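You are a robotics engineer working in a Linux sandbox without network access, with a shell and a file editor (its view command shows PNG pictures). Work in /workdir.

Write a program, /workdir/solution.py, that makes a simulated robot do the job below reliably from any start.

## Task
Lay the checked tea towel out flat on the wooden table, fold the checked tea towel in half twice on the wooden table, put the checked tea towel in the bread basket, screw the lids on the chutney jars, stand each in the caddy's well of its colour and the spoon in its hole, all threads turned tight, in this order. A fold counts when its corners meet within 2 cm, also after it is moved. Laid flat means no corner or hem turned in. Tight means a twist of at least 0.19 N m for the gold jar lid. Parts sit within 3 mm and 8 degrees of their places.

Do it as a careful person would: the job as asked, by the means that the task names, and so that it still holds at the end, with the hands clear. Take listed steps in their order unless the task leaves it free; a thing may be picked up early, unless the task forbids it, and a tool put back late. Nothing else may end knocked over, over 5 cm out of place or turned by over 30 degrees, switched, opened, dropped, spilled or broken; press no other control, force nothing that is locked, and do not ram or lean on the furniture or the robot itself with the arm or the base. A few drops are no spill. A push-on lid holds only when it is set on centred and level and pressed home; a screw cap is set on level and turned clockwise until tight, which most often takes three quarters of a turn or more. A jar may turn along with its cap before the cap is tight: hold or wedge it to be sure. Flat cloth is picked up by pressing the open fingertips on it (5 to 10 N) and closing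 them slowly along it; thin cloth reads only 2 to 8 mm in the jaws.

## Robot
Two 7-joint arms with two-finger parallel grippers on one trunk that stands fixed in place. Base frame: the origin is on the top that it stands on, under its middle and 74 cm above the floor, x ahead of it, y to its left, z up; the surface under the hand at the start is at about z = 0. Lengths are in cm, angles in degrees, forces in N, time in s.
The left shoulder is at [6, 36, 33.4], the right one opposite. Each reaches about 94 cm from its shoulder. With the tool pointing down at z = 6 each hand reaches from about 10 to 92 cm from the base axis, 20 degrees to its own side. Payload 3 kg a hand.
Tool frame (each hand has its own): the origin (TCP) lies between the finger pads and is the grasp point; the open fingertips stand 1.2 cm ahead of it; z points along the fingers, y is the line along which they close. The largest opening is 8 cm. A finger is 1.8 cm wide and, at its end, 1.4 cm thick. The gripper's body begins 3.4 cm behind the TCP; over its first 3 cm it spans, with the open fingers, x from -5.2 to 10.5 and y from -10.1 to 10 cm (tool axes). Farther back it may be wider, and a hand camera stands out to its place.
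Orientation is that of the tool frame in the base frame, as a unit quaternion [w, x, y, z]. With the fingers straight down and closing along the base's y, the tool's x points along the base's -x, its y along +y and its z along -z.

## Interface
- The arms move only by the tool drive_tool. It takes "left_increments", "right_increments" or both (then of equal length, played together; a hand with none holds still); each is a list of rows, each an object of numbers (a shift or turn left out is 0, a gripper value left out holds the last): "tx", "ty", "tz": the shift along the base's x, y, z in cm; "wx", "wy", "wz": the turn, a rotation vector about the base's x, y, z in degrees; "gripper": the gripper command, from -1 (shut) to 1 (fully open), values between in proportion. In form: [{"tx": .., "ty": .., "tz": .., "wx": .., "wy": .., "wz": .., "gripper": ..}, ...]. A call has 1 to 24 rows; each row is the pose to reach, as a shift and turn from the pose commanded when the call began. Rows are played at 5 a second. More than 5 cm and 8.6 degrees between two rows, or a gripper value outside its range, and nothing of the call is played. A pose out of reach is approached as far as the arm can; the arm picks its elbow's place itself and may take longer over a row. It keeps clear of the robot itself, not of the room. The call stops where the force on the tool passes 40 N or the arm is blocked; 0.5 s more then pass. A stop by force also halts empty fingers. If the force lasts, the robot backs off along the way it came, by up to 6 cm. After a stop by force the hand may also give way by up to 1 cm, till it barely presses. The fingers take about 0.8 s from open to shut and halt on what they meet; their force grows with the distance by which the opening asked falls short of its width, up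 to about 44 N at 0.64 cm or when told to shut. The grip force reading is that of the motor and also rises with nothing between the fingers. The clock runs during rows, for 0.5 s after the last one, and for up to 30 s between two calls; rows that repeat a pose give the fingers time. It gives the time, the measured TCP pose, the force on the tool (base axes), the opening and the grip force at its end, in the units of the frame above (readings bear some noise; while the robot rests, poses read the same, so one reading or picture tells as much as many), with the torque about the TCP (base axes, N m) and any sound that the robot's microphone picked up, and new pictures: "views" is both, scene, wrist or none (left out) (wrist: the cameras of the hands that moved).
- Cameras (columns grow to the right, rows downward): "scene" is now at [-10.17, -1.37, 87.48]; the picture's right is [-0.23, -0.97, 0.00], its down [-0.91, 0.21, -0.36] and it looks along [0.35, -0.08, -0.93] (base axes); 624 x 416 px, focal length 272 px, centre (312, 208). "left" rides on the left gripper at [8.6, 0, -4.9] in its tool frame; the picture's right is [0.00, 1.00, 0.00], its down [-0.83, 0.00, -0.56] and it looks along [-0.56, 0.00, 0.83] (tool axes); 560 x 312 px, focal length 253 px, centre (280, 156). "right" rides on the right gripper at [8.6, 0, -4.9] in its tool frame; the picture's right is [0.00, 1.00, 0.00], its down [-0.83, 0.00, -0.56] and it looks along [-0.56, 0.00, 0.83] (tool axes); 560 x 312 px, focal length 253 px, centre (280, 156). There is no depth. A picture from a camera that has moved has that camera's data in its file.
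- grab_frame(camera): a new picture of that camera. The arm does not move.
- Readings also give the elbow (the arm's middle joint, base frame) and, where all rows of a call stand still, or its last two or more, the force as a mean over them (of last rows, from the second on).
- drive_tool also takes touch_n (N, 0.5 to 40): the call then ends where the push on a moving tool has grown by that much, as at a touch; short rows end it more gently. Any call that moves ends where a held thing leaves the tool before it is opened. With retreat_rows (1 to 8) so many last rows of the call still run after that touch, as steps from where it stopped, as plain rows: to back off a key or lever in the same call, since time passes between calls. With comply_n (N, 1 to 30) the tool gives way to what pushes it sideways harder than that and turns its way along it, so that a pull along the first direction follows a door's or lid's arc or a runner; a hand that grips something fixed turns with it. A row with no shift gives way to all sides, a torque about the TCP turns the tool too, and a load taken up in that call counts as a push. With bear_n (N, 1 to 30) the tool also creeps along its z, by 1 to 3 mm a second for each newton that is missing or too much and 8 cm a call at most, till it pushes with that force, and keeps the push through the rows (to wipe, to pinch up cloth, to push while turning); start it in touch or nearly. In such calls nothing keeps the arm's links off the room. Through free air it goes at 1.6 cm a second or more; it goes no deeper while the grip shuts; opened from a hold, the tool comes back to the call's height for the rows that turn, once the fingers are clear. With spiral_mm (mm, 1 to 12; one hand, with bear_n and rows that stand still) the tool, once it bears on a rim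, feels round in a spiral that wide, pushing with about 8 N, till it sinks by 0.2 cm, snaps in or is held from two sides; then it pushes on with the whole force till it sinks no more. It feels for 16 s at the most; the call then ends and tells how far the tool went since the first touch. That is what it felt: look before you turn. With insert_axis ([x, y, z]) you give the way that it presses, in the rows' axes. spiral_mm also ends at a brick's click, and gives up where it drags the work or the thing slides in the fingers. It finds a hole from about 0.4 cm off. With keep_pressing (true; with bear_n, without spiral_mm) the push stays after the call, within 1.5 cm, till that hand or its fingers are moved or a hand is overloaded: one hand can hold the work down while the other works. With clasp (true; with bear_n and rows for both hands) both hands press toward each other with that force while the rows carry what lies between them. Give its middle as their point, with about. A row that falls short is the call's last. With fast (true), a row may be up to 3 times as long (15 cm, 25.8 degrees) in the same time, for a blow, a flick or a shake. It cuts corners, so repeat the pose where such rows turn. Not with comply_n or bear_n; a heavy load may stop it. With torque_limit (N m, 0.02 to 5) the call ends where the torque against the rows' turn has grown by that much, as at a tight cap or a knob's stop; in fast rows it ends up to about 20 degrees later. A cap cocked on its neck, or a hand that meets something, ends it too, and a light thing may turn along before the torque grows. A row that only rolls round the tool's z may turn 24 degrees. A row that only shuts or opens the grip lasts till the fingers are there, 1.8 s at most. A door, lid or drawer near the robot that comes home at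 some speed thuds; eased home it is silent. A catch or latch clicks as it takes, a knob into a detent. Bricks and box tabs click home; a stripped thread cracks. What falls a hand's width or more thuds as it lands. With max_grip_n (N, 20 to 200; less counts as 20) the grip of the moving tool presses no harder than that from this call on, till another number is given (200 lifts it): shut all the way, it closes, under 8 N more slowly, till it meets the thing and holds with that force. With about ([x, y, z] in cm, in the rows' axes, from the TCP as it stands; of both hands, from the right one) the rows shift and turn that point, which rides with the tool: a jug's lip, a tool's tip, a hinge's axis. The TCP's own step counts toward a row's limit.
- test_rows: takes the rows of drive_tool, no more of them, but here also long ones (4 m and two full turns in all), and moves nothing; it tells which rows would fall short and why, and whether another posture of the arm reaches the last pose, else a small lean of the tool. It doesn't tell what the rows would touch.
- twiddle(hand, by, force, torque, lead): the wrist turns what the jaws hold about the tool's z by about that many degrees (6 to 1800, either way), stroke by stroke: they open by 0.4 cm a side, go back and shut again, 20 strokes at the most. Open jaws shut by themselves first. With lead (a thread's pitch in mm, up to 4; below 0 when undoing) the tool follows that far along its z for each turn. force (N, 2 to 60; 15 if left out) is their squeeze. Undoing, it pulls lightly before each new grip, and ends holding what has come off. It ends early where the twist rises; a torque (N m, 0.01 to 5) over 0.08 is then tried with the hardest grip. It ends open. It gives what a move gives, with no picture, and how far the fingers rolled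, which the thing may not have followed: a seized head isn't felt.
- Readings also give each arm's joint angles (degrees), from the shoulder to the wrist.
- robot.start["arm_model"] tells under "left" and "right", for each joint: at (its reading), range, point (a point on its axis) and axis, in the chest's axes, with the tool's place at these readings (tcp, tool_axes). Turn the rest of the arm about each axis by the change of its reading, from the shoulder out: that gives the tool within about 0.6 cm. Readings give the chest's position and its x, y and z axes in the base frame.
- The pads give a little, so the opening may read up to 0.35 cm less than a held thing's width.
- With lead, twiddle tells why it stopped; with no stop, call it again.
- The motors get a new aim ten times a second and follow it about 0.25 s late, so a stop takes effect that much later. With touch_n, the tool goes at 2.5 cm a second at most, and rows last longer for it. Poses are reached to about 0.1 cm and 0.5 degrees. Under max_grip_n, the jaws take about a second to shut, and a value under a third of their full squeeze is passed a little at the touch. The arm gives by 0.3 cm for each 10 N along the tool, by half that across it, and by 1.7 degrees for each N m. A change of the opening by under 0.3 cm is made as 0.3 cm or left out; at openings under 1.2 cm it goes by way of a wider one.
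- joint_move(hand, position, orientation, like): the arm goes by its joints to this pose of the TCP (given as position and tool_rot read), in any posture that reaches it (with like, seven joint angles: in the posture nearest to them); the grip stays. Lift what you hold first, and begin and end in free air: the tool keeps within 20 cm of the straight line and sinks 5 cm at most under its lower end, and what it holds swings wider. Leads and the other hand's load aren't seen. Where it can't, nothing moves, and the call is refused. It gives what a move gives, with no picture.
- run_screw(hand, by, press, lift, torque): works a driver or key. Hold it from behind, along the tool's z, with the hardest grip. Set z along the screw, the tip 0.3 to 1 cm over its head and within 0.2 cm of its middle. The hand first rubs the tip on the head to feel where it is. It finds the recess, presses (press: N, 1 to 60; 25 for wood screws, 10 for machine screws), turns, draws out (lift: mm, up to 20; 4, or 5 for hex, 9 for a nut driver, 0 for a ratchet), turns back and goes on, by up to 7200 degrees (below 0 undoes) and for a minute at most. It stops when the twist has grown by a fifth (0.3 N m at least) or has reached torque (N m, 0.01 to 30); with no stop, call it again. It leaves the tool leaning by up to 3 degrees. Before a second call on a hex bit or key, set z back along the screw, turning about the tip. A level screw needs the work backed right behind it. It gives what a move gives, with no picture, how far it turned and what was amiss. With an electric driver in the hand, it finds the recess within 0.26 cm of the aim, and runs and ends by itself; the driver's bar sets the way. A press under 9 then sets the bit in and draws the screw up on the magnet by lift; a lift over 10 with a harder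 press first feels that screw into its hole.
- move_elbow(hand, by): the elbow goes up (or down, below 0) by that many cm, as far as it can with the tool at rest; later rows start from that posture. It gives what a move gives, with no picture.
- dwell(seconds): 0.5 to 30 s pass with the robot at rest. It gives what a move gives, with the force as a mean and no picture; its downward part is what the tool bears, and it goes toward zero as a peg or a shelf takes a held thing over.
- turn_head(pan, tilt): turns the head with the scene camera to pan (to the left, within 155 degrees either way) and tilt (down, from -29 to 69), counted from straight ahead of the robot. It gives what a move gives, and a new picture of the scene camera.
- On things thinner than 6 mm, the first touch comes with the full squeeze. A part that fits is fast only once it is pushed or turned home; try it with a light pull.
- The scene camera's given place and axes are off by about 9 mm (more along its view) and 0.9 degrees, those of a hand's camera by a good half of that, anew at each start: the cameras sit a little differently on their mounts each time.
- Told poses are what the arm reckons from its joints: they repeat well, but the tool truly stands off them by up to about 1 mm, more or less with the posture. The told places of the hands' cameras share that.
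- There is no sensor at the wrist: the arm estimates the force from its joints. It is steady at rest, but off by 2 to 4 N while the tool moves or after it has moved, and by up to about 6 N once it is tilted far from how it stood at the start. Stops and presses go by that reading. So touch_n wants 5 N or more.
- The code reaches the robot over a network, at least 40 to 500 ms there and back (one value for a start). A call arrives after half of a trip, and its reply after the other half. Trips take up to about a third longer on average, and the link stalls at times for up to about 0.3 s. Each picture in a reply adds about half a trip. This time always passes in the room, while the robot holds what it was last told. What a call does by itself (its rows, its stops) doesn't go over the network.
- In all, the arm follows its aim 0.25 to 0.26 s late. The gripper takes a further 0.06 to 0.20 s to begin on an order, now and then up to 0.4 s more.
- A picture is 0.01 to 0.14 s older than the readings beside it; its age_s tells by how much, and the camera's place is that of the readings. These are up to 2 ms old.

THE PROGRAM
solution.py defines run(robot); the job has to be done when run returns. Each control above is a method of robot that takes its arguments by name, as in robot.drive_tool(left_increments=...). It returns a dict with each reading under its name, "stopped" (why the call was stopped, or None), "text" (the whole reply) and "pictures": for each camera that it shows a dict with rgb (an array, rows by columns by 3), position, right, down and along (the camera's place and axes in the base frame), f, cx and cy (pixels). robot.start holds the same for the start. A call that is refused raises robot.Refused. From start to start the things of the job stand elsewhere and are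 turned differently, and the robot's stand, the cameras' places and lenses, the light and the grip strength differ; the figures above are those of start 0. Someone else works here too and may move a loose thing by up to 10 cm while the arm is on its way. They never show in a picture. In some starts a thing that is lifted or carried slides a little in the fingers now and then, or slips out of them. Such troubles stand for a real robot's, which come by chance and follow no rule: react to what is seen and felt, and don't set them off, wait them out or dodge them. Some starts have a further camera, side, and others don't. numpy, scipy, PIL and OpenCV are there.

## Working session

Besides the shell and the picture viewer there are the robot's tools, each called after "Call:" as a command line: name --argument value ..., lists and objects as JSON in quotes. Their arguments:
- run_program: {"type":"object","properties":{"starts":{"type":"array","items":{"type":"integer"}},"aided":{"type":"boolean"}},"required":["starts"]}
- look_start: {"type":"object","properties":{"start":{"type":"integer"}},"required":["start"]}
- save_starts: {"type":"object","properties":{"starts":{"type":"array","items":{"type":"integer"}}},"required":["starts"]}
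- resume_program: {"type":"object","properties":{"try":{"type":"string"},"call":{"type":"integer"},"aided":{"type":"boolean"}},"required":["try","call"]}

Start 0 reads:
time_s: 0.0
left_position: [57.15, -4.31, 31.3]
left_tool_rot: [0.0, 0.0, 1.0, 0.0]
left_ft_force: [0.0, 0.0, 0.0]
left_torque: [0.0, 0.0, 0.0]
left_width: 8.0
left_gripper_force: 0.0
left_joint angles: [34.4, 18.9, 4.5, 96.0, -1.6, 65.1, 39.2]
left_elbow: [20.5, 25.31, 60.6]
right_position: [38.83, -54.85, 25.78]
right_tool_rot: [0.0, 0.0, 1.0, 0.0]
right_ft_force: [0.0, 0.0, 0.0]
right_torque: [0.0, 0.0, 0.0]
right_width: 8.0
right_gripper_force: 0.2
right_joint angles: [-31.4, -23.9, 1.5, 155.2, 0.9, 48.7, -30.5]
right_elbow: [1.59, -33.1, 65.61]
chest position: [-0.01, -0.0, 33.4]
chest axes: [[1.0, 0.0004, 0.0], [-0.0004, 1.0, 0.0], [0.0, 0.0, 1.0]]
head pan, tilt: [-13.2, 69.2]
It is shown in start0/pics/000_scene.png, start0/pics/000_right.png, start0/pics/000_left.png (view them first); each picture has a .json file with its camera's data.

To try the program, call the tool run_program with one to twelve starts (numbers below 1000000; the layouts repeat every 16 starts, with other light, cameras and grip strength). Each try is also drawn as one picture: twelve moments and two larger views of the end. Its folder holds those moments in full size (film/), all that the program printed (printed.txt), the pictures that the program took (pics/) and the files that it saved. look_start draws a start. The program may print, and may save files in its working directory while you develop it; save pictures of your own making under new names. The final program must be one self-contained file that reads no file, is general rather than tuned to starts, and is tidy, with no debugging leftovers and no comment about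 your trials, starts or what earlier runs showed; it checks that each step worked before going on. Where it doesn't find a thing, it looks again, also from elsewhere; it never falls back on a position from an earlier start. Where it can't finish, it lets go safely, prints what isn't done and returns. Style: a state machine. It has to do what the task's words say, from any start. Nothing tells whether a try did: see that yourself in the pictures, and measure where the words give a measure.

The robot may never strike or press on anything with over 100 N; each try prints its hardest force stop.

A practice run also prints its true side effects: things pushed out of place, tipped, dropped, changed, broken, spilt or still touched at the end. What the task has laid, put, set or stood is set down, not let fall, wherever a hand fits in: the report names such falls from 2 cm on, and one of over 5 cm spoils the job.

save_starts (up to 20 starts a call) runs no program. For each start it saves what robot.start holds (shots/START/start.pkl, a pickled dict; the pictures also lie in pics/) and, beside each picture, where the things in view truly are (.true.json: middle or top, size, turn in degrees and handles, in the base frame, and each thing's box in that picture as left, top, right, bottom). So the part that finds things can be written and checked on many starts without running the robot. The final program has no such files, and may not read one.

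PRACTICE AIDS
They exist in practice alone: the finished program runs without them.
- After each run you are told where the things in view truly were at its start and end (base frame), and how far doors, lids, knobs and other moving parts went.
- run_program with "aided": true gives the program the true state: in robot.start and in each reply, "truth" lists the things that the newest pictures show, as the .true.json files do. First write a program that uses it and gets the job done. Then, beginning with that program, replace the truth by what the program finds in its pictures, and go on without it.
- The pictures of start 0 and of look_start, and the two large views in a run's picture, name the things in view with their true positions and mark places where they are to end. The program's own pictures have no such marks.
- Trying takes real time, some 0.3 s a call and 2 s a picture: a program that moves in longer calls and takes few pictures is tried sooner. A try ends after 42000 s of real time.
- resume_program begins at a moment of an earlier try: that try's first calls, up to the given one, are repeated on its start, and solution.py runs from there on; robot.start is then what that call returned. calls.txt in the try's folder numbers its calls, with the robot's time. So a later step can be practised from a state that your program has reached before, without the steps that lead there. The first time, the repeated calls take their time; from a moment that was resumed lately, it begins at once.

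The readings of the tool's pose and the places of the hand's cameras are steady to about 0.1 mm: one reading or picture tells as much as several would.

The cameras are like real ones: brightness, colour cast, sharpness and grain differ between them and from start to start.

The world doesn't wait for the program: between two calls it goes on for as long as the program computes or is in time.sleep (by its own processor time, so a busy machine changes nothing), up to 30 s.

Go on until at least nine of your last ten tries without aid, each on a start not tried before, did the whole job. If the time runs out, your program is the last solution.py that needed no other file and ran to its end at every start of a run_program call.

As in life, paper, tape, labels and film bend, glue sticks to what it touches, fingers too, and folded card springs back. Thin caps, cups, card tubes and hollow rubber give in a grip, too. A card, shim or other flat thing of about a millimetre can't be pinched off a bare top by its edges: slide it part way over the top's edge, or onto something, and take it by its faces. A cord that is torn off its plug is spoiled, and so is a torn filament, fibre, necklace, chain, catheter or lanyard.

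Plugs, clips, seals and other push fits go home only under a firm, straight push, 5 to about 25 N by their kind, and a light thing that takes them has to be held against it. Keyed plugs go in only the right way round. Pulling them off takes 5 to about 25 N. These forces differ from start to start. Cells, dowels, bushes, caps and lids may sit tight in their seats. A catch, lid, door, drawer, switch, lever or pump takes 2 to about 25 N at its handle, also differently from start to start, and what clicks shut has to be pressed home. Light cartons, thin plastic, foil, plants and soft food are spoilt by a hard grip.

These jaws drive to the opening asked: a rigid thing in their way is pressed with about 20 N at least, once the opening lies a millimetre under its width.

```bash
cd /workdir; ls -laR . | head -60; cat start0/pics/*.json; nproc; free -g; python3 -c "import numpy, scipy, cv2, PIL, sys; print(sys.version, numpy.__version__, scipy.__version__, cv2.__version__)"; pip list 2>/dev/null
```

```text
.:
total 16
drwxr-xr-x  4 agent agent 4096 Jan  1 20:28 .
drwxr-xr-x 22 root  root  4096 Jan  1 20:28 ..
drwxr-xr-x  2 agent agent 4096 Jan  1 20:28 pics
drwxr-xr-x  3 agent agent 4096 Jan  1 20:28 start0

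./pics:
total 8
drwxr-xr-x 2 agent agent 4096 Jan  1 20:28 .
drwxr-xr-x 4 agent agent 4096 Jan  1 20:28 ..

./start0:
total 12
drwxr-xr-x 3 agent agent 4096 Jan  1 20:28 .
drwxr-xr-x 4 agent agent 4096 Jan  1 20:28 ..
drwxr-xr-x 2 agent agent 4096 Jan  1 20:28 pics

./start0/pics:
total 712
drwxr-xr-x 2 agent agent   4096 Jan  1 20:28 .
drwxr-xr-x 3 agent agent   4096 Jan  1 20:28 ..
-rw-r--r-- 1 agent agent    193 Jan  1  1970 000_left.json
-rw-r--r-- 1 agent agent 184704 Jan  1  1970 000_left.png
-rw-r--r-- 1 agent agent    191 Jan  1  1970 000_right.json
-rw-r--r-- 1 agent agent 191542 Jan  1  1970 000_right.png
-rw-r--r-- 1 agent agent    197 Jan  1  1970 000_scene.json
-rw-r--r-- 1 agent agent 326247 Jan  1  1970 000_scene.png
{"position": [48.59, -4.26, 36.21], "right": [-0.0006, 1.0, -0.0004], "down": [0.8271, 0.0007, 0.5621], "along": [0.5621, 0.0001, -0.8271], "f": 253.4, "cx": 280.0, "cy": 156.0, "age_s": 0.019}{"position": [30.22, -54.72, 30.67], "right": [-0.0006, 1.0, 0.0002], "down": [0.827, 0.0004, 0.5621], "along": [0.5621, 0.0005, -0.827], "f": 253.4, "cx": 280.0, "cy": 156.0, "age_s": 0.029}{"position": [-10.17, -1.37, 87.48], "right": [-0.2276, -0.9737, 0.0], "down": [-0.9102, 0.2128, -0.3553], "along": [0.3459, -0.0809, -0.9348], "f": 272.1, "cx": 312.0, "cy": 208.0, "age_s": 0.027}2
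               total        used        free      shared  buff/cache   available
Mem:               3           0           3           0           0           3
Swap:              0           0           0
3.13.15 (main, Aug  5 2026, 12:25:43) [GCC 15.3.0] 2.3.5 1.16.1 4.12.0
```

View /workdir/start0/pics/000_scene.png

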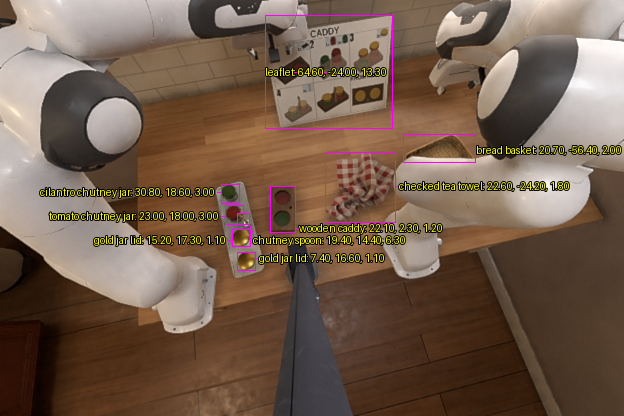

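View /workdir/start0/pics/000_right.png

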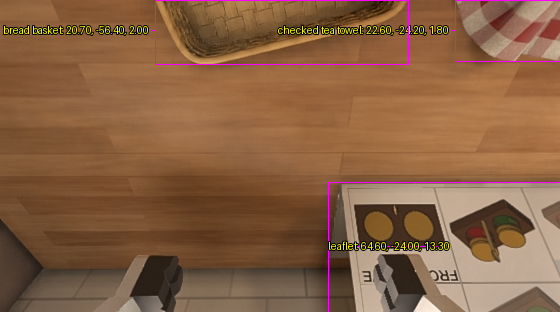

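View /workdir/start0/pics/000_left.png

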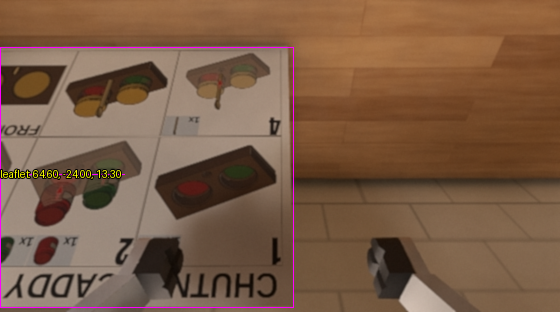

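Call:
save_starts --starts '[0,1,2,3,4,5,6,7,8,9,10,11,12,13,14,15]'

```text
shots/0: start.pkl, pics/000_scene.true.json, pics/000_right.true.json, pics/000_left.true.json
shots/1: start.pkl, pics/000_scene.true.json, pics/000_right.true.json, pics/000_left.true.json
shots/2: start.pkl, pics/000_scene.true.json, pics/000_right.true.json, pics/000_left.true.json, pics/000_side.true.json
shots/3: start.pkl, pics/000_scene.true.json, pics/000_right.true.json, pics/000_left.true.json
shots/4: start.pkl, pics/000_scene.true.json, pics/000_right.true.json, pics/000_left.true.json, pics/000_side.true.json
shots/5: start.pkl, pics/000_scene.true.json, pics/000_right.true.json, pics/000_left.true.json
shots/6: start.pkl, pics/000_scene.true.json, pics/000_right.true.json, pics/000_left.true.json, pics/000_side.true.json
shots/7: start.pkl, pics/000_scene.true.json, pics/000_right.true.json, pics/000_left.true.json, pics/000_side.true.json
shots/8: start.pkl, pics/000_scene.true.json, pics/000_right.true.json, pics/000_left.true.json, pics/000_side.true.json
shots/9: start.pkl, pics/000_scene.true.json, pics/000_right.true.json, pics/000_left.true.json
shots/10: start.pkl, pics/000_scene.true.json, pics/000_right.true.json, pics/000_left.true.json
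shots/11: start.pkl, pics/000_scene.true.json, pics/000_right.true.json, pics/000_left.true.json
shots/12: start.pkl, pics/000_scene.true.json, pics/000_right.true.json, pics/000_left.true.json
shots/13: start.pkl, pics/000_scene.true.json, pics/000_right.true.json, pics/000_left.true.json, pics/000_side.true.json
shots/14: start.pkl, pics/000_scene.true.json, pics/000_right.true.json, pics/000_left.true.json
shots/15: start.pkl, pics/000_scene.true.json, pics/000_right.true.json, pics/000_left.true.json
```

Call:
look_start --start 1

```text
time_s: 0.0
left_position: [62.87, -1.21, 35.0]
left_tool_rot: [0.0, 0.0, 1.0, 0.0]
left_ft_force: [0.0, 0.0, 0.0]
left_torque: [0.0, 0.0, 0.0]
left_width: 8.0
left_gripper_force: 0.1
left_joint angles: [28.9, 23.3, 5.3, 84.0, -2.2, 72.8, 34.5]
left_elbow: [23.21, 25.58, 59.19]
right_position: [41.54, -52.7, 29.76]
right_tool_rot: [0.001, -0.001, 1.0, 0.0]
right_ft_force: [0.0, 0.0, 0.0]
right_torque: [0.0, 0.0, 0.0]
right_width: 8.0
right_gripper_force: 0.0
right_joint angles: [-26.4, -24.9, 1.2, 149.6, 0.6, 55.2, -25.8]
right_elbow: [0.9, -33.29, 65.5]
chest position: [-0.01, 0.03, 33.39]
chest axes: [[1.0, 0.0004, 0.0], [-0.0004, 1.0, 0.0], [0.0, 0.0, 1.0]]
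head pan, tilt: [-13.5, 69.0]
pictures: runs/002_start1/pics/000_scene.png, runs/002_start1/pics/000_right.png, runs/002_start1/pics/000_left.png
```

```bash
cd /workdir; ls -R shots/2 runs; cat shots/0/pics/000_scene.true.json; echo; cat shots/2/pics/000_side.json; python3 -c "
import pickle
d=pickle.load(open('shots/0/start.pkl','rb'))
for k,v in d.items():
    if k=='pictures': print({c:{kk:(vv if kk!='rgb' else vv.shape) for kk,vv in p.items()} for c,p in v.items()})
    else: print(k, repr(v))
"
```

```text
runs:
002_start1

runs/002_start1:
pics

runs/002_start1/pics:
000_left.json
000_left.png
000_right.json
000_right.png
000_scene.json
000_scene.png

shots/2:
pics
start.pkl

shots/2/pics:
000_left.json
000_left.png
000_left.true.json
000_right.json
000_right.png
000_right.true.json
000_scene.json
000_scene.png
000_scene.true.json
000_side.json
000_side.png
000_side.true.json
{"time_s": 0.0, "things": [{"name": "checked tea towel", "centre": [22.6, -24.2, 1.8], "corners": [[16.7, -30.6, 1.6], [27.2, -39.4, 1.0], [36.9, -20.6, 0.1], [18.7, -11.8, 0.1]], "top_z": 6.3, "own_corners": [[19.6, -16.6, 0.1], [14.1, -22.2, 2.0], [29.0, -35.4, 0.3], [36.9, -20.6, 0.1]], "lies_open": 0.31, "box": [325, 152, 395, 222]}, {"name": "wooden table", "top": [36.9, -26.2, 0.0], "size": [153.4, 82.0], "yaw": -90.0}, {"name": "wooden caddy", "centre": [22.1, 2.3, 1.2], "size": [8.0, 15.6, 2.4], "yaw": -101.0, "tilt": 0, "foot_top_z": [0.0, 2.4], "box": [270, 186, 295, 232]}, {"name": "cilantro chutney jar", "centre": [30.8, 18.6, 3.0], "size": [5.2, 5.2, 5.2], "yaw": -85.0, "tilt": 0, "foot_top_z": [0.4, 5.6], "box": [221, 184, 239, 203]}, {"name": "tomato chutney jar", "centre": [23.0, 18.0, 3.0], "size": [5.2, 5.2, 5.2], "yaw": -85.0, "tilt": 0, "foot_top_z": [0.4, 5.6], "box": [225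, 205, 243, 224]}, {"name": "chutney spoon", "centre": [19.4, 14.4, 6.3], "size": [2.1, 0.8, 11.9], "yaw": -85.0, "tilt": 0, "foot_top_z": [0.4, 12.3], "box": [237, 213, 249, 224]}, {"name": "gold jar lid", "centre": [15.2, 17.3, 1.1], "size": [5.4, 5.4, 1.4], "yaw": -85.0, "tilt": 0, "foot_top_z": [0.4, 1.8], "box": [232, 229, 250, 246]}, {"name": "gold jar lid", "centre": [7.4, 16.6, 1.1], "size": [5.4, 5.4, 1.4], "yaw": -85.0, "tilt": 0, "foot_top_z": [0.4, 1.8], "box": [237, 252, 255, 270]}, {"name": "bread basket", "centre": [20.7, -56.4, 2.0], "size": [23.0, 28.0, 4.0], "yaw": -77.0, "tilt": 0, "foot_top_z": [0.0, 4.0], "box": [403, 134, 475, 162]}, {"name": "leaflet", "centre": [64.6, -24.0, 13.3], "size": [42.0, 19.3, 26.5], "yaw": -90.0, "tilt": 0, "foot_top_z": [0.0, 26.5], "box": [265, 15, 392, 128]}]}
{"position": [-135.88, -83.02, 73.61], "right": [0.5447, -0.8386, 0.0], "down": [-0.278, -0.1806, -0.9434], "along": [0.7912, 0.5139, -0.3315], "f": 284.5, "cx": 301.4, "cy": 226.8, "fy": 285.2, "dist": [-0.0497, 0.0212, 0.0004, -0.0005, 0], "model": "radial", "age_s": 0.044}stopped None
text 'time_s: 0.0\nleft_position: [57.15, -4.31, 31.3]\nleft_tool_rot: [0.0, 0.0, 1.0, 0.0]\nleft_ft_force: [0.0, 0.0, 0.0]\nleft_torque: [0.0, 0.0, 0.0]\nleft_width: 8.0\nleft_gripper_force: 0.0\nleft_joint angles: [34.4, 18.9, 4.5, 96.0, -1.6, 65.1, 39.2]\nleft_elbow: [20.5, 25.31, 60.6]\nright_position: [38.83, -54.85, 25.78]\nright_tool_rot: [0.0, 0.0, 1.0, 0.0]\nright_ft_force: [0.0, 0.0, 0.0]\nright_torque: [0.0, 0.0, 0.0]\nright_width: 8.0\nright_gripper_force: 0.2\nright_joint angles: [-31.4, -23.9, 1.5, 155.2, 0.9, 48.7, -30.5]\nright_elbow: [1.59, -33.1, 65.61]\nchest position: [-0.01, -0.0, 33.4]\nchest axes: [[1.0, 0.0004, 0.0], [-0.0004, 1.0, 0.0], [0.0, 0.0, 1.0]]\nhead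 pan, tilt: [-13.2, 69.2]'
time_s 0.0
left_position [57.15, -4.31, 31.3]
left_tool_rot [0.0, 0.0, 1.0, 0.0]
left_ft_force [0.0, 0.0, 0.0]
left_torque [0.0, 0.0, 0.0]
left_width 8.0
left_gripper_force 0.0
left_joint angles [34.4, 18.9, 4.5, 96.0, -1.6, 65.1, 39.2]
left_elbow [20.5, 25.31, 60.6]
right_position [38.83, -54.85, 25.78]
right_tool_rot [0.0, 0.0, 1.0, 0.0]
right_ft_force [0.0, 0.0, 0.0]
right_torque [0.0, 0.0, 0.0]
right_width 8.0
right_gripper_force 0.2
right_joint angles [-31.4, -23.9, 1.5, 155.2, 0.9, 48.7, -30.5]
right_elbow [1.59, -33.1, 65.61]
chest position [-0.01, -0.0, 33.4]
chest axes [[1.0, 0.0004, 0.0], [-0.0004, 1.0, 0.0], [0.0, 0.0, 1.0]]
head pan, tilt [-13.2, 69.2]
{'scene': {'position': array([-10.17,  -1.37,  87.48]), 'right': array([-0.2276, -0.9737,  0.    ]), 'down': array([-0.9102,  0.2128, -0.3553]), 'along': array([ 0.3459, -0.0809, -0.9348]), 'f': 272.1, 'cx': 312.0, 'cy': 208.0, 'age_s': 0.027, 'rgb': (416, 624, 3)}, 'right': {'position': array([ 30.22, -54.72,  30.67]), 'right': array([-6.e-04,  1.e+00,  2.e-04]), 'down': array([8.270e-01, 4.000e-04, 5.621e-01]), 'along': array([ 5.621e-01,  5.000e-04, -8.270e-01]), 'f': 253.4, 'cx': 280.0, 'cy': 156.0, 'age_s': 0.029, 'rgb': (312, 560, 3)}, 'left': {'position': array([48.59, -4.26, 36.21]), 'right': array([-6.e-04,  1.e+00, -4.e-04]), 'down': array([8.271e-01, 7.000e-04, 5.621e-01]), 'along': array([ 5.621e-01,  1.000e-04, -8.271e-01]), 'f': 253.4, 'cx': 280.0, 'cy': 156.0, 'age_s': 0.019, 'rgb': (312, 560, 3)}}
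arm_model {'left': {'at': [34.36, 18.89, 4.46, 96.0, -1.59, 65.14, 39.23], 'range': [[-164.0, 164.0], [-99.0, 99.0], [-164.0, 164.0], [6.0, 174.0], [-164.0, 164.0], [-33.0, 179.0], [-209.0, 119.0]], 'point': [[6.0, 36.0, 0.0], [6.0, 36.0, 0.0], [14.45, 30.23, 29.9], [20.51, 25.31, 27.24], [50.33, 1.24, 18.6], [50.33, 1.24, 18.6], [57.14, -4.33, 7.91]], 'axis': [[0.0, 0.0, -1.0], [0.5643, 0.8256, 0.0], [-0.2673, 0.1827, -0.9461], [0.6234, 0.7815, -0.0252], [-0.7029, 0.5742, 0.4199], [0.6326, 0.7745, 0.0], [-0.0004, 0.0004, 1.0]], 'slides': [False, False, False, False, False, False, False], 'tcp': [57.15, -4.33, -2.09], 'tool_axes': [[-1.0, 0.0003, -0.0004], [0.0003, 1.0, -0.0004], [0.0004, -0.0004, -1.0]]}, 'right': {'at': [-31.37, -23.91, 1.52, 155.2, 0.85, 48.68, -30.5], 'range': [[-164.0, 164.0], [-99.0, 99.0], [-164.0, 164.0], [6.0, 174.0], [-164.0, 164.0], [-33.0, 179.0], [-209.0, 119.0]], 'point': [[6.0, -36.0, 0.0], [6.0, -36.0, 0.0], [-4.94, -29.33, 28.89], [1.62, -33.07, 32.23], [31.22, -50.38, 13.09], [31.22, -50.38, 13.09], [38.8, -54.86, 2.39]], 'axis': [[0.0, 0.0, 1.0], [0.5206, 0.8538, 0.0], [-0.3461, 0.211, 0.9142], [0.4997, 0.8662, -0.0108], [0.6472, -0.3816, -0.6599], [0.5081, 0.8613, 0.0004], [0.0006, 0.0001, -1.0]], 'slides': [False, False, False, False, False, False, False], 'tcp': [38.81, -54.85, -7.61], 'tool_axes': [[-1.0, 0.0006, -0.0006], [0.0006, 1.0, 0.0001], [0.0006, 0.0001, -1.0]]}}
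```

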